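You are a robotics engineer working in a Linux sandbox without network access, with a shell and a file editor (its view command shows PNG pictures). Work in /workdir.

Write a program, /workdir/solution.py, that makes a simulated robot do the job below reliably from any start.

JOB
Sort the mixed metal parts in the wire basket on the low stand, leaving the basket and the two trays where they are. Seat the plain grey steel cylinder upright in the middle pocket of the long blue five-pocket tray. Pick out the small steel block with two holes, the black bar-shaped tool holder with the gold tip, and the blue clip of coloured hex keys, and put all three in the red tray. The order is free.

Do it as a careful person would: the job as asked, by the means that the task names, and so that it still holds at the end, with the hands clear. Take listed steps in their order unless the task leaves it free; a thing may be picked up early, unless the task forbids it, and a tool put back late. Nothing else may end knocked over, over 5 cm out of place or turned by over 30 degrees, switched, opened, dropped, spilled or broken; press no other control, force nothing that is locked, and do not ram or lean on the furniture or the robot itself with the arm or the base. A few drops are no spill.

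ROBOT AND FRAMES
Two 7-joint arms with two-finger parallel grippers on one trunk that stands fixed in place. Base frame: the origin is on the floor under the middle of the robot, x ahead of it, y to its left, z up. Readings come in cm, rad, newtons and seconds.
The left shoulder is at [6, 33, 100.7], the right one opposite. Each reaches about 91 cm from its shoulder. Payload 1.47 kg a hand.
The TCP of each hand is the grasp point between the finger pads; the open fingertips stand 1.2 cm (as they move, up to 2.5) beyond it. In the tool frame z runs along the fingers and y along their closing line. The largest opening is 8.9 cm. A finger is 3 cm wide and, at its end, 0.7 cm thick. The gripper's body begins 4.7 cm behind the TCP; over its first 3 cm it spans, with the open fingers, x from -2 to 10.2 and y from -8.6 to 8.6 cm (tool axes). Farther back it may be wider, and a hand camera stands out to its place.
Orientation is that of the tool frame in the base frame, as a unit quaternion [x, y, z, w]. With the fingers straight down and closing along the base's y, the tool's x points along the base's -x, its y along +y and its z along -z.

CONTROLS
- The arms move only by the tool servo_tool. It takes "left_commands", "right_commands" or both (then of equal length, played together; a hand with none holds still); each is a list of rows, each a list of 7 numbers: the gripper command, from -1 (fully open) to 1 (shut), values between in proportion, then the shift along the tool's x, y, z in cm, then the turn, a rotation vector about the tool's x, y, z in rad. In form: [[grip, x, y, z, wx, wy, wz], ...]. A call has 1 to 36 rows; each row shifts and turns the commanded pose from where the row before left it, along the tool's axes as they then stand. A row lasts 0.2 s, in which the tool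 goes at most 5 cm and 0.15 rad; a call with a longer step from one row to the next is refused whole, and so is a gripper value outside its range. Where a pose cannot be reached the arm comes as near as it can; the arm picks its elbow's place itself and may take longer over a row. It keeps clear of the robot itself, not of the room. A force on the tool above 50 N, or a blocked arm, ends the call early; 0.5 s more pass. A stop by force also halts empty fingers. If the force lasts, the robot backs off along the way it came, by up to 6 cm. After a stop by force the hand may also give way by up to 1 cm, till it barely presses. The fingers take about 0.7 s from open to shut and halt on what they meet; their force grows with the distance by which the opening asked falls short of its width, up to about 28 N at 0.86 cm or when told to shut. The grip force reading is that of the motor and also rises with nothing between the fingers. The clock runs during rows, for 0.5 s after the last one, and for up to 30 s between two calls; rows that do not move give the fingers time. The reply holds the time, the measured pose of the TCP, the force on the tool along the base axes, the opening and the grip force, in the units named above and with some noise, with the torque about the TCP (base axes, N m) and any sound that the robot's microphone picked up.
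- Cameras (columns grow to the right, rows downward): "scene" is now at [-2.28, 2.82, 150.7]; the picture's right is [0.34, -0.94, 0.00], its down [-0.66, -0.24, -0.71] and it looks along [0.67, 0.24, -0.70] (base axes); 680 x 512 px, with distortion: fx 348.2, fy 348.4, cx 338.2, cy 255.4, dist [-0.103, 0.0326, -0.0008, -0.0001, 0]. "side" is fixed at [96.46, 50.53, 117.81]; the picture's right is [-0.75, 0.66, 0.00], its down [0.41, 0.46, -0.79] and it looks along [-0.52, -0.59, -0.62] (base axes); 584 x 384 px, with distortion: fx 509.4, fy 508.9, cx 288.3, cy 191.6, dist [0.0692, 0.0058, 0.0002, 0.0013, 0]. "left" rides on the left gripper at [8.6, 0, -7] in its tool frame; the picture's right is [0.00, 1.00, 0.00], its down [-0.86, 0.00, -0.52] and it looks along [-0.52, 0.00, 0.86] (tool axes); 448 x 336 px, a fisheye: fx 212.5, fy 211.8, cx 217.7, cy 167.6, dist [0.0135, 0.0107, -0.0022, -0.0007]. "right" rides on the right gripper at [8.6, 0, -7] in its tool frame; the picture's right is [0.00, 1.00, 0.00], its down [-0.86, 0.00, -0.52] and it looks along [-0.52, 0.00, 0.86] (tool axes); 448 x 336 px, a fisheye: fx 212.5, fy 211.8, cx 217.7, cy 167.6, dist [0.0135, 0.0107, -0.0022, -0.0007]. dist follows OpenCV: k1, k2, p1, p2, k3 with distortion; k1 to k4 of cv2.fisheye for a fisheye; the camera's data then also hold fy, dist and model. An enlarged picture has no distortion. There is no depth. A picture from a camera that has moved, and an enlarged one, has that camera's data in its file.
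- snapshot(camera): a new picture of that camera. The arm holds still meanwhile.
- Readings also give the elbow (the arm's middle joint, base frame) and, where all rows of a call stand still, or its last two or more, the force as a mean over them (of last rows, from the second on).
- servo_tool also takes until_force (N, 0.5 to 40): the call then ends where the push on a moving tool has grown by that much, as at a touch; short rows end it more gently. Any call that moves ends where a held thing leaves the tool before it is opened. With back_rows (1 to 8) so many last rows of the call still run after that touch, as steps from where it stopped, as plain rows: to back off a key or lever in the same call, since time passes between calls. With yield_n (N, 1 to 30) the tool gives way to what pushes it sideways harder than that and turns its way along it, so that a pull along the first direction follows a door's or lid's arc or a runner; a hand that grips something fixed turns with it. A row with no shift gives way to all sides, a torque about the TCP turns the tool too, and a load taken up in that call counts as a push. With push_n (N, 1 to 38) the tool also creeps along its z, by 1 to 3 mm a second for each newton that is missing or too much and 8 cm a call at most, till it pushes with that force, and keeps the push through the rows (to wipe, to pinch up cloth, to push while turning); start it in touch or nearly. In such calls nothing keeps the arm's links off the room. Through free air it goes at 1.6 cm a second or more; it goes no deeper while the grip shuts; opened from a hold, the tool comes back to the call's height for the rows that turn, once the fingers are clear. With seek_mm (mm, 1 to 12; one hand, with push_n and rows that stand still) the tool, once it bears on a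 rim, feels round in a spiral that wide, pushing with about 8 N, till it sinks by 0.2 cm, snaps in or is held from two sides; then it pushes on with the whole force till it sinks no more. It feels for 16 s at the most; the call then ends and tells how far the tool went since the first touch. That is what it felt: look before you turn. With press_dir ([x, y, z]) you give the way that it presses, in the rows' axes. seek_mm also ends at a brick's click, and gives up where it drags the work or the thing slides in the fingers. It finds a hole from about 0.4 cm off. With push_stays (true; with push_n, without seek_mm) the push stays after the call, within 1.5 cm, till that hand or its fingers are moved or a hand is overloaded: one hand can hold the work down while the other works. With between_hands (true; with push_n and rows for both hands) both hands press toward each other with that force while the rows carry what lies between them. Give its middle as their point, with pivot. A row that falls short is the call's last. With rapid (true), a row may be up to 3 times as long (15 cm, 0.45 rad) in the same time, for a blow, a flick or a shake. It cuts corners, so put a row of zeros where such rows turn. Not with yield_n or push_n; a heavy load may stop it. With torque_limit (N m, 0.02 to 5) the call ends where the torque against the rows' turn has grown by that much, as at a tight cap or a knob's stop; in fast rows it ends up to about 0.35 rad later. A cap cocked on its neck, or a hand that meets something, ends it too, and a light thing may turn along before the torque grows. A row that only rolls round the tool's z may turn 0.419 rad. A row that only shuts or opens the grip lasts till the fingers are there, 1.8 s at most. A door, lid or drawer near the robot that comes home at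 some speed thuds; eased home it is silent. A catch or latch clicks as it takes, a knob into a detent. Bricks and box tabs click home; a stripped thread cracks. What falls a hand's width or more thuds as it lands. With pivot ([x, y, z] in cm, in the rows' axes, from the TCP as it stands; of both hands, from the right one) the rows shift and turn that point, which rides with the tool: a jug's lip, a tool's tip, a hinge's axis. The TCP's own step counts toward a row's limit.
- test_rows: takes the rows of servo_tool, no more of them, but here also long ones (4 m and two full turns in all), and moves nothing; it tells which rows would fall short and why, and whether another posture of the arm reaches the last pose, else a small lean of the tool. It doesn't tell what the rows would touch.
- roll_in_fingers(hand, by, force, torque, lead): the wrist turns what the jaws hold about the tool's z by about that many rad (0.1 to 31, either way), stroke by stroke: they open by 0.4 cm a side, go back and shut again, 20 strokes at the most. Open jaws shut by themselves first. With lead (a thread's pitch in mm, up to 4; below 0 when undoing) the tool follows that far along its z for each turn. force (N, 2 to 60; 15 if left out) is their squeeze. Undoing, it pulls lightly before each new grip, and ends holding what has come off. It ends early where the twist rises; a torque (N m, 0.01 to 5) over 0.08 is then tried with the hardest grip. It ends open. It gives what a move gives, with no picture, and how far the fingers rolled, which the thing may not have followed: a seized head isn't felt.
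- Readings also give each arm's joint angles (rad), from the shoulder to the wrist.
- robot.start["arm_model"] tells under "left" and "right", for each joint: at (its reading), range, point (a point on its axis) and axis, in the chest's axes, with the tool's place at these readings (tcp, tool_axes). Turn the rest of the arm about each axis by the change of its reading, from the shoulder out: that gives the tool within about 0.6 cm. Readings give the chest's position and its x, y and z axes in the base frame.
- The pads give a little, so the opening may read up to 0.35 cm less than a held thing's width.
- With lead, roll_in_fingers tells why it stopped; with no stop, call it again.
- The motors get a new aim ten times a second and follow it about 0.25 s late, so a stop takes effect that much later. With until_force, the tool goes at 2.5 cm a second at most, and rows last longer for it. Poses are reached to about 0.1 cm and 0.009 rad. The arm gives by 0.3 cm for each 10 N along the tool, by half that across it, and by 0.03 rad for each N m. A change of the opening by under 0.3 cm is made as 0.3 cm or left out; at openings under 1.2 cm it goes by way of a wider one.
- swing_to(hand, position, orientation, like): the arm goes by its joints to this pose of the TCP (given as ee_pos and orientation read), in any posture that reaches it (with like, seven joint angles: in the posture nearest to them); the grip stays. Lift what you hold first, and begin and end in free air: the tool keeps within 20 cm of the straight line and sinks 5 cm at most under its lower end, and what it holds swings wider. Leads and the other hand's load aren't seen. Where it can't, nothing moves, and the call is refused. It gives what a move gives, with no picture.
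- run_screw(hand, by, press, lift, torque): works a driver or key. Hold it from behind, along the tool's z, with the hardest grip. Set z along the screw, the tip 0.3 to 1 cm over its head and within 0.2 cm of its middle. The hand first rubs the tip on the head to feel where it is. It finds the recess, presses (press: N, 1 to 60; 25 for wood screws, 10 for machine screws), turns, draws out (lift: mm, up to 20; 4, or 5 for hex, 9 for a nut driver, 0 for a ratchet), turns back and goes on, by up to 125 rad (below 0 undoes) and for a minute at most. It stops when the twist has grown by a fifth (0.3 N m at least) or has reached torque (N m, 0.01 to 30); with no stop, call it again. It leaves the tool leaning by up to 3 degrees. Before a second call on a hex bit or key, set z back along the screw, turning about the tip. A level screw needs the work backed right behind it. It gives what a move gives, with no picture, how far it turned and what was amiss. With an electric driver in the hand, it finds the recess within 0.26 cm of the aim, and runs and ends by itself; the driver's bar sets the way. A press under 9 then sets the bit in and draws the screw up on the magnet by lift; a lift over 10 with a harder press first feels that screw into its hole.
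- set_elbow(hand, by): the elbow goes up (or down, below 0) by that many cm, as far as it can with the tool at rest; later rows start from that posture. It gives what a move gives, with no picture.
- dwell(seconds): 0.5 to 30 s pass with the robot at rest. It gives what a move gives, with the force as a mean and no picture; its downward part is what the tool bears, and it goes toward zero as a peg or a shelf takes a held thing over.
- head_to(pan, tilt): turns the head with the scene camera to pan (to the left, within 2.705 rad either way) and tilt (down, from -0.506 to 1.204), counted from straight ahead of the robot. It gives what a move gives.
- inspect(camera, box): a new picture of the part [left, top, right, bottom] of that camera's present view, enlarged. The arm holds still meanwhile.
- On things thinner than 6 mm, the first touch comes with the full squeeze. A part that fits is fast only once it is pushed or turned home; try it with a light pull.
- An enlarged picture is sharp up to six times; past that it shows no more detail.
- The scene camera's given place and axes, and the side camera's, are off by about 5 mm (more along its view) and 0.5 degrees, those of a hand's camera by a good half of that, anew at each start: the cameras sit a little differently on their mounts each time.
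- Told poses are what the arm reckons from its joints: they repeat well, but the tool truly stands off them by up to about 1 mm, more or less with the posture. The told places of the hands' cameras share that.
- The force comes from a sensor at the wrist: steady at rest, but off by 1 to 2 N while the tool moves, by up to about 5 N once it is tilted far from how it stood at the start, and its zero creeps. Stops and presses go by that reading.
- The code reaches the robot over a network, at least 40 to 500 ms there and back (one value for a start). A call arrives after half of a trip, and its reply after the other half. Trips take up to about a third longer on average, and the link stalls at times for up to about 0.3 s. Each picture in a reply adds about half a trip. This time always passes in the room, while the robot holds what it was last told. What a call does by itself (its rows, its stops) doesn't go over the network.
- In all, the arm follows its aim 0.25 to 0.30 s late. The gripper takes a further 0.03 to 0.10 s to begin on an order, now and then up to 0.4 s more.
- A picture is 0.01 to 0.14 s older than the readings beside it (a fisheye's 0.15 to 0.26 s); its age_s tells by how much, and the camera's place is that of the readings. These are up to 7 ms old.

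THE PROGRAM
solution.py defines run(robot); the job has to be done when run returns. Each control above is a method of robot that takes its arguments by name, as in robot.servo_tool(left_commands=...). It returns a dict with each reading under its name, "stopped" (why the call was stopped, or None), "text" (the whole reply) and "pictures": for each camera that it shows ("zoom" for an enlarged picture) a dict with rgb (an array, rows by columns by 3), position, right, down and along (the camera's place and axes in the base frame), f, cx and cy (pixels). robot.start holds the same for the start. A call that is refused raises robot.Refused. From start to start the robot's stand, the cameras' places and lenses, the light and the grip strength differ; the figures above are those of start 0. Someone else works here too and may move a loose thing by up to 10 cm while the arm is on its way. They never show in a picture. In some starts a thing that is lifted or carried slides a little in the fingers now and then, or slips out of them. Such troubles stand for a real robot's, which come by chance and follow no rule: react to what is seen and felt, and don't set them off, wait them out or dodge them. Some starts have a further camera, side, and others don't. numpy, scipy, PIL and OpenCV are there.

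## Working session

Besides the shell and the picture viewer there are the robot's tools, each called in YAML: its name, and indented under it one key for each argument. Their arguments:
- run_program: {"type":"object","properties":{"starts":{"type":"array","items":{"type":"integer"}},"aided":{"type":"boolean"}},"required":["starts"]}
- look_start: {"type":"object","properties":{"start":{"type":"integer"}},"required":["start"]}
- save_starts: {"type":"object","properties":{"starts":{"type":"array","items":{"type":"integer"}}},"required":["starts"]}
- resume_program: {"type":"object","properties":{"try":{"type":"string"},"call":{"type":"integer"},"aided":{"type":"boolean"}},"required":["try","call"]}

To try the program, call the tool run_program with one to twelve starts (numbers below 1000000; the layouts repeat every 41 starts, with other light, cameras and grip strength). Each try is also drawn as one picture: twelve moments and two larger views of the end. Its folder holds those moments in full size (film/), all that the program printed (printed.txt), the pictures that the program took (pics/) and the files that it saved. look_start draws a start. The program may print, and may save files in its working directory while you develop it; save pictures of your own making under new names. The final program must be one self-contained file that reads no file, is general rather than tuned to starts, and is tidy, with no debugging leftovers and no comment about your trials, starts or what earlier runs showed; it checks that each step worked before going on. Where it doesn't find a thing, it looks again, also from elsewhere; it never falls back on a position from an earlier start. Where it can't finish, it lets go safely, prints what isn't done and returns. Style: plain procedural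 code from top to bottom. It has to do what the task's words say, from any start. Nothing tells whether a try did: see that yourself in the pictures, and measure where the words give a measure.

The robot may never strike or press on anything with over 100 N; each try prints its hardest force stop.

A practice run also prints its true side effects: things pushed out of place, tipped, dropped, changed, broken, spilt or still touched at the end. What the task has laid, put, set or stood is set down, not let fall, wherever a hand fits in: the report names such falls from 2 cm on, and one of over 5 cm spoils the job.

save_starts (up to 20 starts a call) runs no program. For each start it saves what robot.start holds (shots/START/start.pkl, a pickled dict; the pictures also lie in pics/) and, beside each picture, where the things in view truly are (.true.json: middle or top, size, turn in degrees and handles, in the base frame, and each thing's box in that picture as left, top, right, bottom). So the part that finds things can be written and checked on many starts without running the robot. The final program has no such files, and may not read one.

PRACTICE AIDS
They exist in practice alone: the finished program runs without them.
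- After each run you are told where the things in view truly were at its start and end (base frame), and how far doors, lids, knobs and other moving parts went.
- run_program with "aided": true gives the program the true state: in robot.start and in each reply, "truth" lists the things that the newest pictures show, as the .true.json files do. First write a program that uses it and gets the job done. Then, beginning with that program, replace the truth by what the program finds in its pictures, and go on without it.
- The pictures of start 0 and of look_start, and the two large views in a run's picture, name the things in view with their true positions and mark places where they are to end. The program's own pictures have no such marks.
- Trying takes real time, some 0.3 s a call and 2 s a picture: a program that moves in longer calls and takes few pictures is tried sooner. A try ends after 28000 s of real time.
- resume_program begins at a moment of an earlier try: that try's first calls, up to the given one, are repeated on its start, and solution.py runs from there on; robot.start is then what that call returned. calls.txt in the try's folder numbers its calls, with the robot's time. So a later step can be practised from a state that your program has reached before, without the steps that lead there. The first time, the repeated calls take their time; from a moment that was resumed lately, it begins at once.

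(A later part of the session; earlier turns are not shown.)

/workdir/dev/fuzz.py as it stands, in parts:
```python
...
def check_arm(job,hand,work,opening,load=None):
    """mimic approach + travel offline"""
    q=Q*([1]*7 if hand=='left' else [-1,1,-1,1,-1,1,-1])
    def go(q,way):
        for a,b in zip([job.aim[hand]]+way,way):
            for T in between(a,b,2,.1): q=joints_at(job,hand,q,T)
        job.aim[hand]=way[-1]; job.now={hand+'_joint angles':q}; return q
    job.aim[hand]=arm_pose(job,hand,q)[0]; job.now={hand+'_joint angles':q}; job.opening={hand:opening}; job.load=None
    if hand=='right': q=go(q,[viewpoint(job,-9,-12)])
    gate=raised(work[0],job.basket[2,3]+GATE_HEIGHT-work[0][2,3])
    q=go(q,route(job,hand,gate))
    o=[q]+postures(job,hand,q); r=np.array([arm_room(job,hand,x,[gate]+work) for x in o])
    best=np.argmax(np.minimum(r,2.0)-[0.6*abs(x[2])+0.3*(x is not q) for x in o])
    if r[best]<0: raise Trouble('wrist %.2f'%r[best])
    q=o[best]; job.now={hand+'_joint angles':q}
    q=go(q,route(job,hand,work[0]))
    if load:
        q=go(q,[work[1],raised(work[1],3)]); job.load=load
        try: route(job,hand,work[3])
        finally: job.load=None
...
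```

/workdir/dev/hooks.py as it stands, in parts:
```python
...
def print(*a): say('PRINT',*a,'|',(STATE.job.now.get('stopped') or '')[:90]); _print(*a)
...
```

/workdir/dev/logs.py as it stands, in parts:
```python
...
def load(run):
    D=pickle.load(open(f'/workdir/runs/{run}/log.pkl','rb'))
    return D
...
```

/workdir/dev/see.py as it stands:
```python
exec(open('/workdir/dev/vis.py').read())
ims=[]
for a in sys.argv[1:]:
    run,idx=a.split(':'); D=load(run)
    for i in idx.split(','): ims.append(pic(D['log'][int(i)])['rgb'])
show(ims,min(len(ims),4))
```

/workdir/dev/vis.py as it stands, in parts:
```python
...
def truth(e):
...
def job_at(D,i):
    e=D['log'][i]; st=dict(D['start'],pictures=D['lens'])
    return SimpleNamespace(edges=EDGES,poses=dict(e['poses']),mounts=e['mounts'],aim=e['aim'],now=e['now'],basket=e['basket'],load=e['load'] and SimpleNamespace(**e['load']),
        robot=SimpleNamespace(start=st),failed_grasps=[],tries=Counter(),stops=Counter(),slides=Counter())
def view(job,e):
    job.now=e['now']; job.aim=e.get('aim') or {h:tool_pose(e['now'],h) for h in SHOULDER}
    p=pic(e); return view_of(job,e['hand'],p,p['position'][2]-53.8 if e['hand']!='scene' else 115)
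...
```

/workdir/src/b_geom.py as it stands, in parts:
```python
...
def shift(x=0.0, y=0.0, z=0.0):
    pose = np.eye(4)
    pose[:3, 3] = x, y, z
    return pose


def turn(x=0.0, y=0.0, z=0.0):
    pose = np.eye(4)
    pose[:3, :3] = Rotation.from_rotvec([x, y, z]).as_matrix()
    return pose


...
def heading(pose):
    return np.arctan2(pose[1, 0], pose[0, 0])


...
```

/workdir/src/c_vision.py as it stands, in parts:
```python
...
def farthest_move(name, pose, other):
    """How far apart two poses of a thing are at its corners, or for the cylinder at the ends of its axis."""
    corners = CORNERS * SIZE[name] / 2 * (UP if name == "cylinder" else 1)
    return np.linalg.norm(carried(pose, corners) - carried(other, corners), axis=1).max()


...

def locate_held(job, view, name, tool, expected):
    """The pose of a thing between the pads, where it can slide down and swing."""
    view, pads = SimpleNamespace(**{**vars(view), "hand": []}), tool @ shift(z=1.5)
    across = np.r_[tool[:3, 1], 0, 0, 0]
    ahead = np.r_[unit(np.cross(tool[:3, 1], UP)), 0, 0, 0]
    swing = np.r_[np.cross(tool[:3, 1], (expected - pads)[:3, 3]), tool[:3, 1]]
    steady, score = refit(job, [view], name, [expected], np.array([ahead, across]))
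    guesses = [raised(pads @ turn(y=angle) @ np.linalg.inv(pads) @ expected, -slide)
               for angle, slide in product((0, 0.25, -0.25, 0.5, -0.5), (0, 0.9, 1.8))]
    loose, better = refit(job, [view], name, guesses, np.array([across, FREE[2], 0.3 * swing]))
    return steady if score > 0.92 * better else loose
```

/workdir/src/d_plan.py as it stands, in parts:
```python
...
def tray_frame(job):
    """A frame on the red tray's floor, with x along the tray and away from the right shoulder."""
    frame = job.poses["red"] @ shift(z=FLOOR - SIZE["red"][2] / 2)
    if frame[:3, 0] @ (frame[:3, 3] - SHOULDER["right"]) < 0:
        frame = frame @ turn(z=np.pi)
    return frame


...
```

```bash
cd /workdir && cat > tmp/j.py <<'EOF'
exec(open('/workdir/dev/vis.py').read())
D=load(sys.argv[1])
last=None
for i,e in enumerate(D['log']):
    q=np.array(e['now']['right_joint angles']); l=np.array(e['now']['left_joint angles'])
    if i>=int(sys.argv[2]) and i<=int(sys.argv[3]) and (last is None or np.abs(np.r_[q,l]-last).max()>.01): print(i,e['tag'],e['hand'],q,l)
    last=np.r_[q,l]
EOF
cat dev/logs.py; python3 tmp/j.py 019_start24 9 60; cat tmp/fuzz1.txt | wc -l; grep -c BAD tmp/fuzz1.txt
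```

```text
import pickle,cv2,glob,numpy as np,sys
sys.path.insert(0,'/workdir/dev'); from mont import mont
def load(run):
    D=pickle.load(open(f'/workdir/runs/{run}/log.pkl','rb'))
    return D
def pic(e):
    p=dict(e['pic']); p['rgb']=cv2.imdecode(p['rgb'],1); return p
RUNS=['015_start%d'%s for s in (6,7,8,9,10,11,13,14)]
def show(ims,cols=4,h=None): mont([np.ascontiguousarray(i[:,:,::-1]) for i in ims],'/workdir/tmp/m.png',cols,h)
9 survey right [ 0.02  0.56  0.36  2.02  0.08  0.2  -0.57] [-0.01 -0.31  0.02  2.5   0.    0.95  0.  ]
11 survey right [ 0.43  0.43  0.19  2.21  0.04  0.07 -0.24] [-0.01 -0.31  0.02  2.5   0.    0.95  0.  ]
13 survey right [ 0.01  0.56  0.36  2.02  0.06  0.2  -0.56] [-0.01 -0.31  0.02  2.5   0.    0.95  0.  ]
15 survey right [ 0.43  0.43  0.19  2.21  0.03  0.07 -0.23] [-0.01 -0.31  0.02  2.5   0.    0.95  0.  ]
17 confirm keys left [ 0.09 -0.31 -0.08  2.5  -0.04  0.95  0.03] [ 0.24  1.16  0.13  1.3  -0.19  0.69 -0.35]
18 load keys left [ 0.09 -0.31 -0.08  2.5  -0.04  0.95  0.03] [ 0.24  1.18  0.12  1.31 -0.19  0.67 -0.35]
19 load keys left [ 0.09 -0.31 -0.08  2.5  -0.04  0.95  0.03] [ 0.39  1.15 -0.07  1.39  0.09  0.61  0.55]
20 survey right [ 0.21  0.53  0.18  2.01  0.38  0.23 -0.79] [ 0.23 -0.32 -0.22  2.5  -0.08  0.96  0.07]
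22 survey right [ 0.59  0.43  0.06  2.21  0.33  0.08 -0.46] [ 0.23 -0.32 -0.22  2.5  -0.08  0.96  0.07]
24 confirm keys right [ 1.03  1.37 -0.47  1.2   0.56  0.27  0.25] [ 0.23 -0.32 -0.22  2.5  -0.08  0.96  0.07]
25 load keys right [ 1.03  1.4  -0.46  1.18  0.54  0.26  0.27] [ 0.23 -0.32 -0.22  2.5  -0.08  0.96  0.07]
26 load keys right [ 0.36  1.38  0.05  0.98  0.39  0.38 -0.75] [ 0.23 -0.32 -0.22  2.5  -0.08  0.96  0.07]
27 survey right [ 0.27  0.53  0.13  2.    0.5   0.24 -0.89] [ 0.23 -0.32 -0.22  2.5  -0.08  0.96  0.07]
29 survey right [ 0.62  0.42  0.04  2.2   0.45  0.09 -0.57] [ 0.23 -0.32 -0.22  2.5  -0.08  0.96  0.06]
31 confirm red right [ 0.4   1.4   0.01  0.93  0.33  0.46 -0.66] [ 0.23 -0.32 -0.22  2.5  -0.08  0.96  0.06]
32 survey right [ 0.26  0.53  0.13  1.99  0.49  0.24 -0.88] [ 0.23 -0.32 -0.22  2.5  -0.08  0.96  0.06]
34 survey right [ 0.62  0.42  0.04  2.2   0.44  0.09 -0.56] [ 0.23 -0.32 -0.22  2.5  -0.08  0.96  0.06]
36 confirm block right [ 1.11  1.15 -0.56  1.59  1.07  0.57 -0.84] [ 0.23 -0.32 -0.22  2.5  -0.08  0.96  0.06]
37 load block right [ 1.1   1.18 -0.54  1.57  1.08  0.56 -0.87] [ 0.23 -0.32 -0.22  2.5  -0.08  0.96  0.06]
38 load block right [ 0.7   1.39 -0.64  1.06  0.95  0.83 -0.79] [ 0.23 -0.32 -0.22  2.5  -0.08  0.96  0.06]
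39 load block right [ 1.03  1.29 -0.59  1.36  1.02  0.66 -0.75] [ 0.23 -0.32 -0.22  2.5  -0.08  0.96  0.06]
40 survey right [ 0.98  0.67 -0.68  1.9   1.2   0.56 -1.3 ] [ 0.23 -0.32 -0.22  2.5  -0.08  0.96  0.06]
42 survey right [ 1.31  0.55 -0.65  2.1   1.19  0.34 -1.07] [ 0.23 -0.32 -0.22  2.5  -0.08  0.96  0.06]
44 confirm block left [ 2.19  0.49 -2.25  2.48  0.44  1.04 -0.36] [ 0.43  1.11  0.04  1.38  0.15  0.71 -2.04]
45 load block left [ 2.19  0.49 -2.25  2.48  0.44  1.04 -0.36] [ 0.42  1.14  0.05  1.37  0.14  0.69 -2.03]
46 load block left [ 2.19  0.49 -2.25  2.48  0.44  1.04 -0.36] [ 0.41  1.1   0.06  1.45  0.14  0.64 -2.04]
47 survey right [ 2.78 -0.7  -2.43  1.98 -0.65  0.28 -0.04] [ 0.2  -0.32 -0.19  2.5  -0.07  0.95  0.05]
49 survey right [ 2.83 -0.69 -2.25  2.1  -1.21  0.35  0.67] [ 0.2  -0.32 -0.19  2.5  -0.07  0.95  0.05]
51 survey right [ 2.55 -0.91 -2.15  1.92 -1.11  0.48  0.24] [ 0.2  -0.32 -0.19  2.5  -0.07  0.95  0.05]
53 survey right [ 2.78 -0.74 -2.19  2.09 -1.27  0.4   0.7 ] [ 0.2  -0.32 -0.19  2.5  -0.07  0.95  0.05]
55 survey right [ 2.56 -0.9  -2.15  1.92 -1.11  0.48  0.23] [ 0.2  -0.32 -0.19  2.5  -0.07  0.95  0.05]
57 survey right [ 2.78 -0.73 -2.2   2.09 -1.27  0.4   0.7 ] [ 0.2  -0.32 -0.19  2.5  -0.07  0.95  0.05]
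59 survey right [ 2.51 -0.97 -2.08  1.91 -1.18  0.54  0.26] [ 0.2  -0.32 -0.19  2.5  -0.07  0.95  0.05]
124
10
```

```bash
cd /workdir && grep BAD tmp/fuzz1.txt | cut -c1-250; echo; grep "^ok" tmp/fuzz1.txt | grep -E "\[[a-z]|relay.*relay|final +([3-9]|[1-9][0-9])" | cut -c1-220; grep -E "floor|basket" runs/019_start22/notes.txt
```

```text
BAD 8 A holder (u24.0 v2.0 z1.0 az45 t0)  NOWAY 8s
BAD 19 D keys (u9.3 v14.4 z1.4 az-45 t0)  NOWAY 4s
BAD 32 A keys (u8.6 v12.8 z1.4 az-45 t0)  NOWAY 5s
BAD 62 C cylinder (u23.7 v12.1 z3.0 az-45 t0)  NOWAY 4s
BAD 65 B keys (u10.2 v14.4 z1.4 az-45 t0)  NOWAY 4s
BAD 70 C block (u3.9 v-12.3 z0.9 az77 t0)  rrelay1.4 [wrist -0.44] [wrist -0.39] [wrist -0.44] [wrist -0.37] [wrist -0.44] rrelay0.4 [wrist -0.43] GAVEUP 15s
BAD 73 B holder (u23.7 v5.1 z1.0 az26 t0)  NOWAY 6s
BAD 81 B keys (u8.3 v12.7 z1.4 az-45 t0)  NOWAY 6s
BAD 109 B cylinder (u23.9 v9.9 z3.0 az-66 t0)  NOWAY 7s
BAD 112 A keys (u9.7 v12.4 z1.4 az-42 t0)  NOWAY 5s

ok  21 B block (u4.9 v-12.1 z0.9 az45 t0)  rrelay1.1 [wrist -1.68] [wrist -1.46] [wrist -1.71] rfinal  1.27 [-5.  -0.5  0.9] yaw-5 t19 d0.0 8s
ok  26 C holder (u13.2 v6.5 z1.0 az45 t0)  [wrist -0.56] lrelay0.9 [wrist -0.35] [wrist -0.35] rfinal  4.88 [-1.8  -0.58  2.03] yaw-8 t21 d0.0 24s
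ok  37 B block (u6.2 v-11.4 z0.9 az45 t0)  rrelay0.5 [wrist -1.68] [wrist -1.46] [wrist -1.71] rfinal  1.27 [-5.  -0.5  0.9] yaw-5 t19 d0.0 10s
ok  90 C holder (u19.7 v-5.7 z1.0 az58 t0)  lrelay0.4 rfinal  3.02 [-1.8  -0.51  2.03] yaw0 t25 d0.0 15s
ok  97 B keys (u8.6 v11.6 z1.4 az-22 t0)  [wrist -2.24] lrelay1.3 rfinal -0.16 [2.55 0.25 1.4 ] yaw0 t35 d0.0 12s
ok  101 B block (u9.6 v-9.9 z0.9 az72 t0)  rrelay0.4 [wrist -1.75] [wrist -1.54] [wrist -1.78] rfinal  1.27 [-5.  -0.5  0.9] yaw-5 t19 d0.0 12s
  20.4 head basket [73.9   3.49 54.46] -45.3
  43.9 wide basket [74.19  3.06 53.81] -45.2
  53.0 floor 53.73
```

```bash
cd /workdir && sed -e "s/if r\[best\]<0: raise Trouble('wrist %.2f'%r\[best\])/if r[best]<0:\n        print([uvz(job,w) for w in work]); k=np.argsort([x[2] for x in o]); print(' '.join('%.2f:%.1f'%(o[i][2],r[i]) for i in k)); print([round(arm_room(job,hand,o[best],([gate]+work)[:n]),2) for n in range(2,7)],[[wrist_gaps(job,w[None],*wrist_posture(hand,w[None],s))[0].round(1) for s in (-.3,0,.3)] for w in work]); raise Trouble('wrist')/" dev/fuzz.py > tmp/fz.py; export OMP_NUM_THREADS=1; python3 tmp/fz.py 21 1 | sed 's/np.float64//g'; python3 tmp/fz.py 26 1 | sed 's/np.float64//g';  python3 tmp/fz.py 97 1 | sed 's/np.float64//g'; python3 tmp/fz.py 70 1 | sed 's/np.float64//g' | head -3
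```

```text
['(u7.5 v-8.6 z7.6 az-75 t23)', '(u7.5 v-8.6 z3.2 az-75 t23)', '(u7.5 v-8.6 z7.6 az-75 t23)', '(u-11.8 v-5.1 z8.0 az45 t23)', '(u-11.8 v-5.1 z3.6 az45 t23)']
-0.74:-1.7 -0.56:-2.5 -0.38:-3.0 -0.20:-3.4 -0.01:-3.7 0.19:-3.9 0.39:-4.1 0.58:-4.3 0.78:-4.4
[(6.85), (4.13), (4.13), (-1.66), (-1.68)] [[(10.0), (9.5), (8.2)], [(7.7), (6.8), (5.6)], [(10.0), (9.5), (8.2)], [(-0.8), (1.2), (2.5)], [(-0.6), (1.0), (1.9)]]
['(u6.4 v-9.2 z7.7 az-75 t27)', '(u6.4 v-9.2 z3.3 az-75 t27)', '(u6.4 v-9.2 z7.7 az-75 t27)', '(u-11.3 v-3.9 z8.1 az45 t27)', '(u-11.3 v-3.9 z3.7 az45 t27)']
-0.80:-1.5 -0.63:-2.3 -0.45:-2.8 -0.27:-3.1 -0.08:-3.4 0.12:-3.6 0.32:-3.8 0.52:-4.0 0.71:-4.1
[(6.18), (3.65), (3.65), (-1.46), (-1.46)] [[(9.7), (9.1), (7.9)], [(7.3), (6.5), (5.3)], [(9.7), (9.1), (7.9)], [(0.4), (2.5), (3.4)], [(0.6), (1.6), (1.6)]]
['(u8.5 v-8.0 z7.6 az-75 t23)', '(u8.5 v-8.0 z3.2 az-75 t23)', '(u8.5 v-8.0 z7.6 az-75 t23)', '(u-11.8 v-5.5 z8.0 az45 t23)', '(u-11.8 v-5.5 z3.6 az45 t23)']
-0.73:-1.7 -0.56:-2.6 -0.38:-3.1 -0.19:-3.5 0.00:-3.8 0.20:-4.0 0.40:-4.3 0.59:-4.4 0.79:-4.4
[(6.35), (3.4), (3.4), (-1.68), (-1.71)] [[(9.0), (8.8), (7.6)], [(6.8), (5.9), (4.8)], [(9.0), (8.8), (7.6)], [(-0.8), (1.4), (2.7)], [(-0.6), (1.2), (1.5)]]
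ok  21 B block (u4.9 v-12.1 z0.9 az45 t0)  rrelay1.1 [wrist] [wrist] [wrist] rfinal  1.27 [-5.  -0.5  0.9] yaw-5 t19 d0.0 11s
['(u13.2 v2.3 z7.7 az45 t35)', '(u13.2 v2.3 z3.3 az45 t35)', '(u13.2 v2.3 z7.7 az45 t35)', '(u-11.3 v-5.0 z9.8 az45 t25)', '(u-11.3 v-5.0 z5.4 az45 t25)']
-0.76:-0.4 -0.58:-0.4 -0.40:-0.4 -0.25:-0.5 -0.12:-0.5 -0.02:-0.6 0.06:-0.7 0.13:-1.5 0.20:-2.3 0.28:-2.9 0.37:-3.4 0.49:-3.8 0.63:-4.1 0.80:-4.4
[(3.7), (-0.56), (-0.56), (-0.56), (-0.56)] [[(4.9), (4.8), (4.8)], [(-0.1), (0.2), (0.8)], [(4.9), (4.8), (4.8)], [(-1.0), (1.0), (2.3)], [(-1.2), (0.4), (1.5)]]
['(u11.4 v1.8 z7.7 az46 t35)', '(u11.4 v1.8 z3.3 az46 t35)', '(u11.4 v1.8 z7.7 az46 t35)', '(u-11.3 v-5.0 z9.8 az45 t25)', '(u-11.3 v-5.0 z5.4 az45 t25)']
-0.72:-0.1 -0.54:-0.1 -0.37:-0.2 -0.21:-0.3 -0.09:-0.3 0.02:-0.3 0.10:-0.6 0.17:-1.5 0.23:-2.3 0.31:-2.9 0.41:-3.4 0.52:-3.8 0.66:-4.2 0.83:-4.4
[(3.81), (-0.35), (-0.35), (-0.35), (-0.35)] [[(4.7), (5.9), (5.5)], [(-0.1), (0.9), (1.1)], [(4.7), (5.9), (5.5)], [(-1.0), (1.0), (2.3)], [(-1.2), (0.4), (1.5)]]
['(u11.4 v1.8 z7.7 az46 t35)', '(u11.4 v1.8 z3.3 az46 t35)', '(u11.4 v1.8 z7.7 az46 t35)', '(u-11.3 v-5.0 z9.8 az45 t25)', '(u-11.3 v-5.0 z5.4 az45 t25)']
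-0.72:-0.1 -0.54:-0.1 -0.37:-0.2 -0.21:-0.3 -0.09:-0.3 0.02:-0.3 0.10:-0.6 0.17:-1.5 0.23:-2.3 0.31:-2.9 0.41:-3.4 0.52:-3.8 0.66:-4.2 0.83:-4.4
[(3.81), (-0.35), (-0.35), (-0.35), (-0.35)] [[(4.7), (5.9), (5.5)], [(-0.1), (0.9), (1.1)], [(4.7), (5.9), (5.5)], [(-1.0), (1.0), (2.3)], [(-1.2), (0.4), (1.5)]]
ok  26 C holder (u13.2 v6.5 z1.0 az45 t0)  [wrist] lrelay0.9 [wrist] [wrist] rfinal  4.88 [-1.8  -0.58  2.03] yaw-8 t21 d0.0 20s
['(u12.9 v9.8 z8.1 az-22 t27)', '(u12.9 v9.8 z3.7 az-22 t27)', '(u12.9 v9.8 z8.1 az-22 t27)', '(u8.5 v4.4 z8.1 az45 t27)', '(u8.5 v4.4 z3.7 az45 t27)']
-0.90:-2.3 -0.73:-2.2 -0.56:-2.5 -0.40:-3.0 -0.27:-3.4 -0.15:-3.6 -0.06:-3.5 0.03:-3.2 0.11:-3.4 0.19:-3.7 0.29:-3.9 0.40:-4.3 0.54:-4.3 0.69:-3.9 0.85:-3.5
[(1.72), (-2.24), (-2.24), (-2.24), (-2.24)] [[(2.8), (3.8), (1.6)], [(0.8), (2.0), (-2.1)], [(2.8), (3.8), (1.6)], [(9.0), (8.7), (8.7)], [(5.6), (5.5), (5.3)]]
ok  97 B keys (u8.6 v11.6 z1.4 az-22 t0)  [wrist] lrelay1.3 rfinal -0.16 [2.55 0.25 1.4 ] yaw0 t35 d0.0 9s
['(u7.7 v-7.6 z7.7 az-45 t27)', '(u7.7 v-7.6 z3.3 az-45 t27)', '(u7.7 v-7.6 z7.7 az-45 t27)', '(u-11.7 v-5.1 z8.1 az40 t27)', '(u-11.7 v-5.1 z3.7 az40 t27)']
-0.87:-0.4 -0.71:-1.8 -0.55:-2.7 -0.39:-3.2 -0.21:-3.6 -0.03:-4.0 0.16:-4.2 0.36:-4.4 0.55:-4.4 0.75:-4.4
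[(4.51), (2.36), (2.36), (-0.44), (-0.44)] [[(7.4), (7.4), (7.0)], [(5.4), (5.4), (4.8)], [(7.4), (7.4), (7.0)], [(-1.2), (1.4), (2.9)], [(-0.8), (0.9), (0.9)]]
```

```bash
cd /workdir && cat > tmp/g.py <<'EOF'
exec(open('/workdir/dev/vis.py').read())
import glob
for run in sorted(glob.glob('runs/01[79]_*')):
    D=load(run[5:]); L=D['log']
    idx=[i for i,e in enumerate(L) if e['tag']=='load holder']
    if not idx: continue
    i=idx[-1]; T,_=truth(L[i]); T2,t2=truth(L[min(i+4,len(L)-1)])
    for j in range(i,-1,-1):
        for k,v in truth(L[j])[0].items(): T.setdefault(k,v)
    def rel(T,n,est=False):
        job=SimpleNamespace(poses=T); P=np.linalg.inv(tray_frame(job))@T[n]
        return f'{n[:3]}{P[:2,3]} a{(np.degrees(heading(P))+90)%180-90:.1f}'
    E=L[i+1]['poses']
    print(run[9:],'true',rel(T,'keys'),rel(T,'block'),'| est',rel(E,'keys'),rel(E,'block'),'| after',rel(T2,'holder'),'z%.1f'%(T2['holder'][2,3]-53.8),rel(T2,'block'))
print(L[i]['truth'][0] if isinstance(L[i]['truth'],list) else L[i]['truth'])
EOF
python3 tmp/g.py; grep -hE "load #" runs/01[79]_*/notes.txt | grep -vE "swing [01] " | cut -c1-150; grep -hE "load #" runs/01[79]_*/notes.txt | wc -l;  grep -A1 -B3 -hE "lower" runs/01[79]_*/notes.txt | grep -E -A2 "load.*holder" | grep -E "aim|lower" | cut -c1-100
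```

```text
start15 true key[2.93 2.46] a0.0 blo[-4.9  -2.91] a0.0 | est key[2.91 2.42] a-0.2 blo[-4.91 -2.89] a-1.2 | after hol[-2.   -0.52] a-4.0 z1.5 blo[-4.9  -2.91] a0.0
start16 true key[2.9  2.33] a0.0 blo[-5.02 -2.9 ] a0.0 | est key[3.03 2.36] a-0.2 blo[-4.95 -2.87] a1.1 | after hol[-1.8  -0.57] a0.0 z1.5 blo[-5.02 -2.9 ] a0.0
start17 true key[2.57 1.51] a-6.0 blo[-4.93 -2.81] a1.0 | est key[2.65 1.54] a-6.7 blo[-4.84 -2.81] a1.0 | after hol[-1.53 -0.82] a-3.0 z2.9 blo[-4.93 -2.95] a0.0
start18 true key[2.4 2.4] a0.0 blo[-4.74 -2.9 ] a1.0 | est key[2.43 2.41] a-0.2 blo[-4.89 -2.84] a-0.0 | after hol[-1.94 -0.56] a-4.0 z1.5 blo[-4.74 -2.9 ] a0.0
start19 true key[2.83 2.4 ] a0.0 blo[-4.88 -2.9 ] a0.0 | est key[2.81 2.43] a-0.1 blo[-5.01 -2.85] a-1.2 | after hol[-1.87 -0.49] a-4.0 z1.5 blo[-5.02 -2.9 ] a0.0
start20 true key[3.   2.39] a0.0 blo[-4.76 -2.91] a0.0 | est key[2.91 2.41] a-0.0 blo[-4.87 -2.88] a0.4 | after hol[-2.   -0.67] a0.0 z1.5 blo[-4.83 -2.98] a0.0
start21 true key[2.59 2.36] a0.0 blo[-4.08 -2.69] a3.0 | est key[2.56 2.42] a0.1 blo[-4.2  -2.73] a2.5 | after hol[-1.66 -0.71] a0.0 z2.9 blo[-3.96 -2.97] a0.0
start22 true key[2.62 2.33] a0.0 blo[-4.74 -2.9 ] a0.0 | est key[2.63 2.38] a-0.1 blo[-4.83 -2.89] a0.0 | after hol[-1.09 -0.42] a0.0 z1.5 blo[-4.74 -2.9 ] a0.0
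start23 true key[2.72 2.38] a0.0 blo[-4.76 -3.05] a0.0 | est key[2.74 2.42] a-0.1 blo[-4.75 -2.82] a-1.6 | after hol[-1.86 -0.52] a-4.0 z1.5 blo[-4.76 -2.91] a0.0
start24 true key[2.76 2.33] a0.0 blo[-4.95 17.39] a0.0 | est key[2.84 2.37] a-0.3 blo[-4.86 17.51] a0.2 | after hol[-3.28 26.38] a0.0 z1.1 blo[-4.95 17.39] a0.0
{'name': 'steel blank', 'centre': [60.6, 20.8, 56.8], 'size': [4.5, 4.5, 6.0], 'yaw': 135.0, 'tilt': 0, 'foot_top_z': [53.8, 59.8]}
 342.2     load #45 block shift 0.50 swing 8 **[-0.25  0.02 -0.29] a-0 t8/0
 549.8     load #68 holder shift 0.52 swing 4 e0.17
 555.2     load #69 holder shift 0.07 swing 4 e0.16
128
 358.4     aim cost 0.91 of 3.44 (u-11.1 v-4.4 z5.3 az40 t9) drop 0.0
 366.4     lower -0.01
 580.3     aim cost 1.19 of 3.50 (u-11.2 v-4.5 z5.2 az45 t5) drop 0.0
 589.8     lower -0.06
 536.6     aim cost 3.52 of 6.03 (u-12.3 v-3.4 z5.9 az38 t25) drop 0.0
 545.7     lower -0.00
 552.6     aim cost 0.16 of inf (u11.5 v1.8 z3.4 az-135 t-0) drop 0.0
 560.9     lower -0.02
 627.6     aim cost 1.27 of 3.83 (u-11.2 v-5.2 z5.4 az41 t25) drop 0.0
 636.2     lower -0.26
 584.2     aim cost 0.85 of 3.36 (u-10.9 v-4.5 z5.3 az41 t13) drop 0.0
 593.3     lower 0.15
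 388.1     aim cost 0.87 of 3.42 (u-11.2 v-4.3 z5.2 az44 t5) drop 0.0
 396.6     lower 0.01
 498.1     aim cost 1.36 of 6.01 (u-11.5 v-4.3 z5.3 az46 t21) drop 0.0
 505.0     lower 0.90
 493.2     aim cost 0.16 of inf (u11.5 v1.3 z3.4 az45 t0) drop 0.0
 500.6     lower 0.07
 555.2     aim cost 1.05 of 3.74 (u-11.4 v-4.6 z5.3 az45 t29) drop 0.0
 563.9     lower 0.13
 424.9     aim cost 0.89 of 3.52 (u-11.1 v-4.6 z5.3 az40 t13) drop 0.0
 432.5     lower 0.08
 551.8     aim cost 0.06 of inf (u16.0 v-2.8 z3.4 az-135 t-0) drop 0.0
 558.7     lower 0.01
```

```bash
cd /workdir && cat dev/t_load.py; cat > tmp/l.py <<'EOF'
exec(open('/workdir/dev/vis.py').read())
import glob
src=open('/workdir/src/c_vision.py').read(); src=src[src.index('def locate_held'):].replace('return steady if score > 0.92 * better else loose','return steady,score,loose,better'); exec(src)
for run in sorted(glob.glob('runs/01[79]_*'))[int(sys.argv[1])::2]:
    D=load(run[5:]); L=D['log']
    for i,e in enumerate(L):
        if not e['tag'].startswith('load') or not e['load']: continue
        job=job_at(D,i); v=view(job,e); n=job.load.name; tool=job.aim[job.load.hand]; exp=tool@job.load.held
        st,s,lo,b=locate_held(job,v,n,tool,exp); T,tl=truth(e)
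        if s<.975*b and n in T: print(run[9:],i,n,'steady %.2f loose %.2f ratio %.2f'%(s,b,s/b),'move %.2f'%farthest_move(n,st,lo),'err steady',(st-T[n])[:3,3],'loose',(lo-T[n])[:3,3],'tilt true',tl[n],'loose %.0f'%np.degrees(np.arccos(np.abs(lo[2,:3]).max())),flush=True)
EOF
export OMP_NUM_THREADS=1; (python3 tmp/l.py 0 > tmp/o1.txt & python3 tmp/l.py 1 > tmp/o2.txt; wait); cat tmp/o1.txt tmp/o2.txt; python3 dev/see.py 019_start21:44,45 019_start24:37,38
```

```text
exec(open('/workdir/dev/vis.py').read())
M=pickle.load(open('tmp/mounts.pkl','rb')); ims=[]
def parts(job,v,name,pose):
    out=[]
    for fine in (False, True):
        change, _, lengths, totals = all_clues(job, [v], name, pose, np.linspace(-1, 1, 41) * (0.7 if fine else 1), fine)
        out.append(change[:, 20] @ lengths / (0.7 * lengths.sum() + 0.3 * totals.sum() + 2))
    return np.array(out)
for run in sys.argv[1].split(','):
    D=load(run); job=new_job(D); job.mounts={h:M[run,h] for h in SHOULDER}
    for i,e in enumerate(D['log']):
        if e['tag'][:4]=='load':
            n=e['tag'][5:]; v=view(job,e); v.hand=[]; T,tl=truth(e); job.poses={k:p for k,p in T.items() if k!=n}; tool=job.aim[e['hand']]; t0=time.time()
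            if n not in T: continue
            P0=tool@e['load']['held']; P0=max((P0@turn(z=z) for z in (0,np.pi)),key=lambda P:match(job,[v],n,fit(job,[v],n,P,FLAT)))
            across = tool[:3, 1]; ahead = unit(np.cross(across, UP)); level = np.array([[*ahead, 0, 0, 0], [*across, 0, 0, 0]])
            S, s0 = refit(job, [v], n, [P0], level)
            pads = tool @ shift(z=1.5)
            guesses = [raised(pads @ turn(y=swing) @ np.linalg.inv(pads) @ P0, -slide) for swing, slide in product((0, 0.25, -0.25, 0.5, -0.5), (0, 0.9, 1.8))]
            P, s1 = refit(job, [v], n, guesses, np.array([level[1], FREE[2], 0.3*np.r_[np.cross(across,(P0-pads)[:3,3]), across]]))
            F=shift(*T[n][:3,3])@turn(z=heading(tool))
            tilt=lambda P:np.degrees(np.arccos(min(abs(P[2,2]),1)))
            L=lambda P:(np.linalg.inv(F)@P)[:3,3]
            if s1>1.06*s0 or abs(L(P0)[2])>.3 or abs(tilt(P0)-tl[n])>3 or np.abs(L(S)[:2]).max()>.2:
                print(run[4:],i,n,'steady',L(S),'%.0f'%tilt(P0),parts(job,v,n,S),'loose',L(P),'%.0f/%d'%(tilt(P),tl[n]),parts(job,v,n,P),'%.2f'%(s1/s0),flush=True)
start15 18 keys steady 0.72 loose 0.76 ratio 0.96 move 0.34 err steady [-0.06  0.02 -0.16] loose [-0.19  0.14  0.09] tilt true 0 loose 0
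start15 26 keys steady 0.71 loose 0.74 ratio 0.96 move 0.33 err steady [-0.09 -0.15 -0.16] loose [-0.05 -0.11  0.12] tilt true 0 loose 0
start15 37 block steady 0.64 loose 0.67 ratio 0.95 move 0.28 err steady [-0.   -0.12 -0.06] loose [-0.02 -0.14 -0.09] tilt true 0 loose 5
start15 56 cylinder steady 0.61 loose 0.63 ratio 0.96 move 0.09 err steady [ 0.   -0.08  0.04] loose [ 0.02 -0.07  0.13] tilt true 0 loose 0
start15 57 cylinder steady 0.59 loose 0.61 ratio 0.96 move 0.18 err steady [-0.02  0.08 -0.06] loose [ 0.03 -0.01  0.08] tilt true 0 loose 0
start17 18 keys steady 0.71 loose 0.77 ratio 0.92 move 0.39 err steady [ 0.11 -0.22  0.02] loose [-0.08 -0.01  0.21] tilt true 0 loose 1
start17 38 block steady 0.68 loose 0.70 ratio 0.97 move 0.26 err steady [ 0.04 -0.01  0.02] loose [-0.02 -0.06 -0.09] tilt true 0 loose 2
start17 51 block steady 0.62 loose 0.66 ratio 0.94 move 0.62 err steady [-0.06  0.03  0.02] loose [-0.12 -0.05 -0.21] tilt true 0 loose 7
start17 69 cylinder steady 0.64 loose 0.66 ratio 0.97 move 0.08 err steady [-0.01 -0.06  0.02] loose [ 0.03 -0.04  0.09] tilt true 0 loose 0
start17 70 cylinder steady 0.68 loose 0.71 ratio 0.96 move 0.09 err steady [ 0.02 -0.09  0.02] loose [ 0.03 -0.08  0.1 ] tilt true 0 loose 1
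start19 49 block steady 0.65 loose 0.69 ratio 0.95 move 0.17 err steady [0.05 0.05 0.04] loose [0.05 0.05 0.05] tilt true 0 loose 3
start19 55 block steady 0.68 loose 0.70 ratio 0.97 move 0.21 err steady [0.08 0.09 0.04] loose [ 0.05  0.07 -0.04] tilt true 0 loose 2
start21 18 keys steady 0.72 loose 0.75 ratio 0.96 move 0.29 err steady [-0.04  0.01 -0.08] loose [-0.08  0.07  0.17] tilt true 0 loose 0
start21 45 block steady 0.66 loose 0.73 ratio 0.90 move 0.43 err steady [-0.2  -0.02 -0.28] loose [-0.2  -0.03 -0.29] tilt true 0 loose 8
start21 74 cylinder steady 0.60 loose 0.65 ratio 0.92 move 0.16 err steady [-0.09  0.03 -0.18] loose [-0.09  0.04 -0.02] tilt true 0 loose 0
start21 80 cylinder steady 0.66 loose 0.69 ratio 0.96 move 0.16 err steady [-0.01  0.02 -0.08] loose [0.02 0.05 0.07] tilt true 0 loose 0
start21 81 cylinder steady 0.62 loose 0.67 ratio 0.92 move 0.14 err steady [-0.    0.04 -0.08] loose [-0.01  0.05  0.05] tilt true 0 loose 0
start23 45 block steady 0.55 loose 0.59 ratio 0.94 move 0.78 err steady [ 0.01 -0.03 -0.06] loose [-0.07 -0.11 -0.19] tilt true 0 loose 12
start23 57 holder steady 0.70 loose 0.75 ratio 0.94 move 0.59 err steady [ 0.03 -0.01  0.11] loose [ 0.09  0.01 -0.18] tilt true 10 loose 13
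start16 37 keys steady 0.73 loose 0.77 ratio 0.95 move 0.48 err steady [-0.05 -0.02  0.41] loose [-0.03  0.01 -0.01] tilt true 1 loose 1
start16 67 holder steady 0.63 loose 0.67 ratio 0.94 move 0.50 err steady [0.04 0.08 0.1 ] loose [ 0.06  0.09 -0.14] tilt true 10 loose 12
start16 73 cylinder steady 0.67 loose 0.69 ratio 0.97 move 0.16 err steady [0.04 0.02 0.11] loose [ 0.09 -0.03  0.17] tilt true 0 loose 2
start16 74 cylinder steady 0.64 loose 0.66 ratio 0.96 move 0.18 err steady [-0.02 -0.05  0.01] loose [ 0.01 -0.1   0.15] tilt true 0 loose 1
start18 18 keys steady 0.73 loose 0.76 ratio 0.96 move 0.24 err steady [0.03 0.31 0.  ] loose [0.01 0.29 0.22] tilt true 0 loose 0
start18 19 keys steady 0.68 loose 0.70 ratio 0.97 move 0.21 err steady [0.17 0.17 0.  ] loose [0.09 0.09 0.15] tilt true 1 loose 0
start18 26 keys steady 0.75 loose 0.77 ratio 0.96 move 0.53 err steady [0.1  0.14 0.  ] loose [0.05 0.07 0.26] tilt true 0 loose 3
start18 37 block steady 0.66 loose 0.68 ratio 0.97 move 0.27 err steady [0.16 0.09 0.  ] loose [0.2  0.14 0.14] tilt true 0 loose 2
start18 45 block steady 0.64 loose 0.69 ratio 0.93 move 0.43 err steady [-0.1  0.1  0.1] loose [-0.12  0.1  -0.07] tilt true 0 loose 5
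start18 53 block steady 0.66 loose 0.69 ratio 0.96 move 0.40 err steady [-0.1   0.04  0.1 ] loose [-0.15  0.01 -0.11] tilt true 0 loose 3
start18 64 holder steady 0.60 loose 0.63 ratio 0.96 move 0.27 err steady [ 0.26  0.32 -0.05] loose [ 0.26  0.32 -0.11] tilt true 0 loose 2
start18 65 holder steady 0.53 loose 0.55 ratio 0.97 move 0.34 err steady [ 0.26  0.31 -0.05] loose [ 0.37  0.39 -0.15] tilt true 0 loose 2
start18 78 cylinder steady 0.59 loose 0.64 ratio 0.93 move 0.18 err steady [0.1  0.38 0.  ] loose [0.15 0.3  0.16] tilt true 0 loose 0
start18 79 cylinder steady 0.59 loose 0.61 ratio 0.96 move 0.32 err steady [0.17 0.29 0.  ] loose [0.26 0.2  0.29] tilt true 0 loose 0
start20 37 block steady 0.69 loose 0.71 ratio 0.97 move 0.23 err steady [-0.   -0.03  0.1 ] loose [-0.03 -0.07  0.02] tilt true 0 loose 3
start20 50 holder steady 0.61 loose 0.62 ratio 0.97 move 0.19 err steady [-0.    0.03 -0.02] loose [-0.03  0.01 -0.12] tilt true 10 loose 11
start20 57 cylinder steady 0.61 loose 0.67 ratio 0.92 move 0.15 err steady [-0.06 -0.12 -0.1 ] loose [ 0.01 -0.13  0.02] tilt true 0 loose 0
start22 18 keys steady 0.75 loose 0.78 ratio 0.97 move 0.22 err steady [-0.05  0.06 -0.07] loose [-0.02  0.03  0.12] tilt true 0 loose 0
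start22 42 block steady 0.66 loose 0.68 ratio 0.97 move 0.19 err steady [ 0.07 -0.02 -0.07] loose [0.09 0.   0.01] tilt true 0 loose 2
start22 43 block steady 0.68 loose 0.70 ratio 0.97 move 0.15 err steady [ 0.03 -0.1  -0.07] loose [ 0.04 -0.09 -0.02] tilt true 0 loose 2
start22 49 block steady 0.61 loose 0.63 ratio 0.96 move 0.37 err steady [-0.11 -0.07  0.03] loose [-0.09 -0.14 -0.18] tilt true 0 loose 3
start22 50 block steady 0.68 loose 0.70 ratio 0.97 move 0.20 err steady [-0.08 -0.05 -0.07] loose [-0.07 -0.04 -0.09] tilt true 0 loose 4
start22 68 holder steady 0.67 loose 0.75 ratio 0.90 move 0.51 err steady [-0.02 -0.03  0.18] loose [-0.04 -0.05  0.04] tilt true 4 loose 4
start22 75 cylinder steady 0.63 loose 0.68 ratio 0.93 move 0.32 err steady [ 0.05  0.07 -0.07] loose [0.13 0.17 0.21] tilt true 0 loose 1
start24 37 block steady 0.69 loose 0.71 ratio 0.97 move 0.19 err steady [-0.01  0.01 -0.06] loose [-0.03 -0.03 -0.08] tilt true 0 loose 3
```

View /workdir/tmp/m.png

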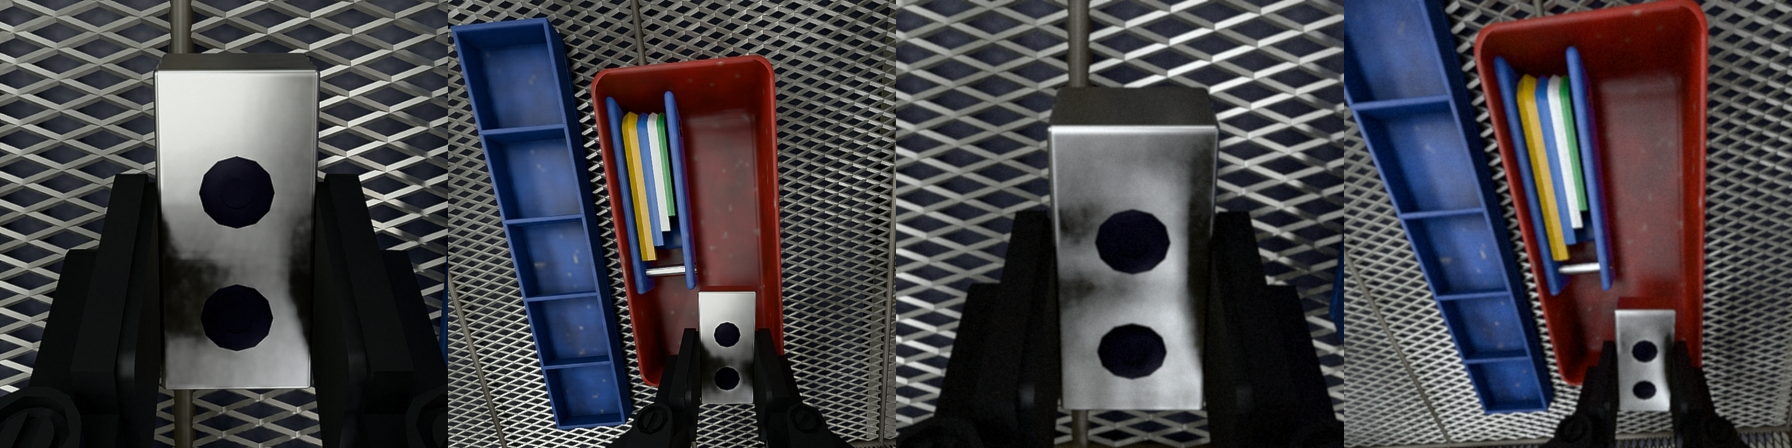

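```bash
cd /workdir && awk '$2>160 && $2<172' runs/019_start22/calls.txt; cat > solution.py <<'EOF'
def run(robot):
    r=robot.start
    print(r['text'][:900])
    r=robot.dwell(seconds=1)
    print({k:r[k] for k in ('right_ee_pos','right_force','right_width')})
    robot.inspect(camera='right',box=[120,100,320,300])
EOF
python3 - <<'EOF'
exec(open('/workdir/dev/vis.py').read())
B=shift(74.19,3.06,53.73)@turn(z=np.radians(-45.2)); print((B@shift(-7.2,-1.0,3.7))[:3,3])
EOF
```

```text
73 162.2 s servo_tool
74 164.6 s servo_tool
75 164.8 s inspect
76 168.2 s servo_tool
77 169.8 s dwell
78 171.7 s servo_tool
[68.41  7.46 57.43]
```

resume_program:
  try: "019_start22"
  call: 76
  aided: true

```text
start 22: the program ran to its end; ended at 170 s after 2 calls; force stops 0; side effects: none; picture: runs/020_start22/film.png
truly, at the start (base frame, cm): steel blank middle [67.7, 20.7, 56.8], turned 135.0 degrees; blue tray third pocket top [75.0, 2.7, 54.2], turned -135.0 degrees; spare chuck jaw middle [63.4, 2.3, 54.7], turned 135.0 degrees; reject tray middle [82.0, -4.2, 55.8], turned -135.0 degrees; turning tool holder middle [62.1, 13.7, 55.0], turned 135.0 degrees; hex key set middle [73.3, 12.3, 55.2], turned 135.0 degrees; stand mat middle [71.8, 9.9, 52.7], its own corners [[109.8, 5.3, 53.1], [69.7, 44.7, 48.4], [36.8, 11.5, 47.6], [76.1, -27.8, 53.1]], 96% lying open; bright parts basket middle [74.0, 3.1, 64.1], turned 135.0 degrees; pocket tray middle [75.0, 2.7, 54.6], turned -135.0 degrees
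truly, at the end (base frame, cm): steel blank middle [67.7, 20.7, 56.8], turned 135.0 degrees; blue tray third pocket top [75.0, 2.7, 54.2], turned -135.0 degrees; spare chuck jaw middle [63.4, 2.3, 54.7], turned 135.0 degrees; reject tray middle [82.0, -4.2, 55.8], turned -135.0 degrees; turning tool holder middle [62.1, 13.7, 55.0], turned 135.0 degrees; hex key set middle [72.3, 11.4, 55.2], turned -135.0 degrees; stand mat middle [71.8, 9.9, 52.7], its own corners [[109.8, 5.3, 53.1], [69.7, 44.7, 48.4], [36.8, 11.5, 47.6], [76.1, -27.8, 53.1]], 96% lying open; bright parts basket middle [74.0, 3.1, 64.1], turned 135.0 degrees; pocket tray middle [75.0, 2.7, 54.6], turned -135.0 degrees
time: 168.2
left_ee_pos: [41.89, 33.02, 91.9]
left_orientation: [1.0, -0.001, 0.002, 0.002]
left_force: [-0.1, 0.2, -0.1]
left_ft_torque: [-0.02, -0.01, 0.01]
left_width: 4.12
left_gripper_force: 0.0
left_joint angles: [0.487, -0.356, -0.468, 2.505, -0.188, 0.96, 0.152]
left_elbow: [2.02, 37.8, 129.8]
right_ee_pos: [68.34, 7.87, 57.76]
right_orientation: [0.88, 0.366, 0.28, -0.117]
right_force: [1.2, 0.9, -0.2]
right_ft_torque: [-0.1, 0.1, -0.02]
right_width: 5.21
right_gripper_force: 0.1
right_joint angles: [0.431, 1.47, 0.234, 1.126, 0.098, -0.028, -0.501]
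right_elbow: [32.4, -19.51, 98.59]
right joints allow a turn about the tool's z of: [4.189, -3.491]
chest position: [-0.0, -0.01, 100.71]
chest axes: [[1.0, 0.0, 0.0], [0.0, 1.0, 0.0], [0.0, 0.0, 1.0]]
head pan, tilt: [0.002, 0.902]
{'right_ee_pos': [68.34, 7.83, 57.75], 'right_force': [1.2, 1.0, -0.3], 'right_width': 5.21}
```

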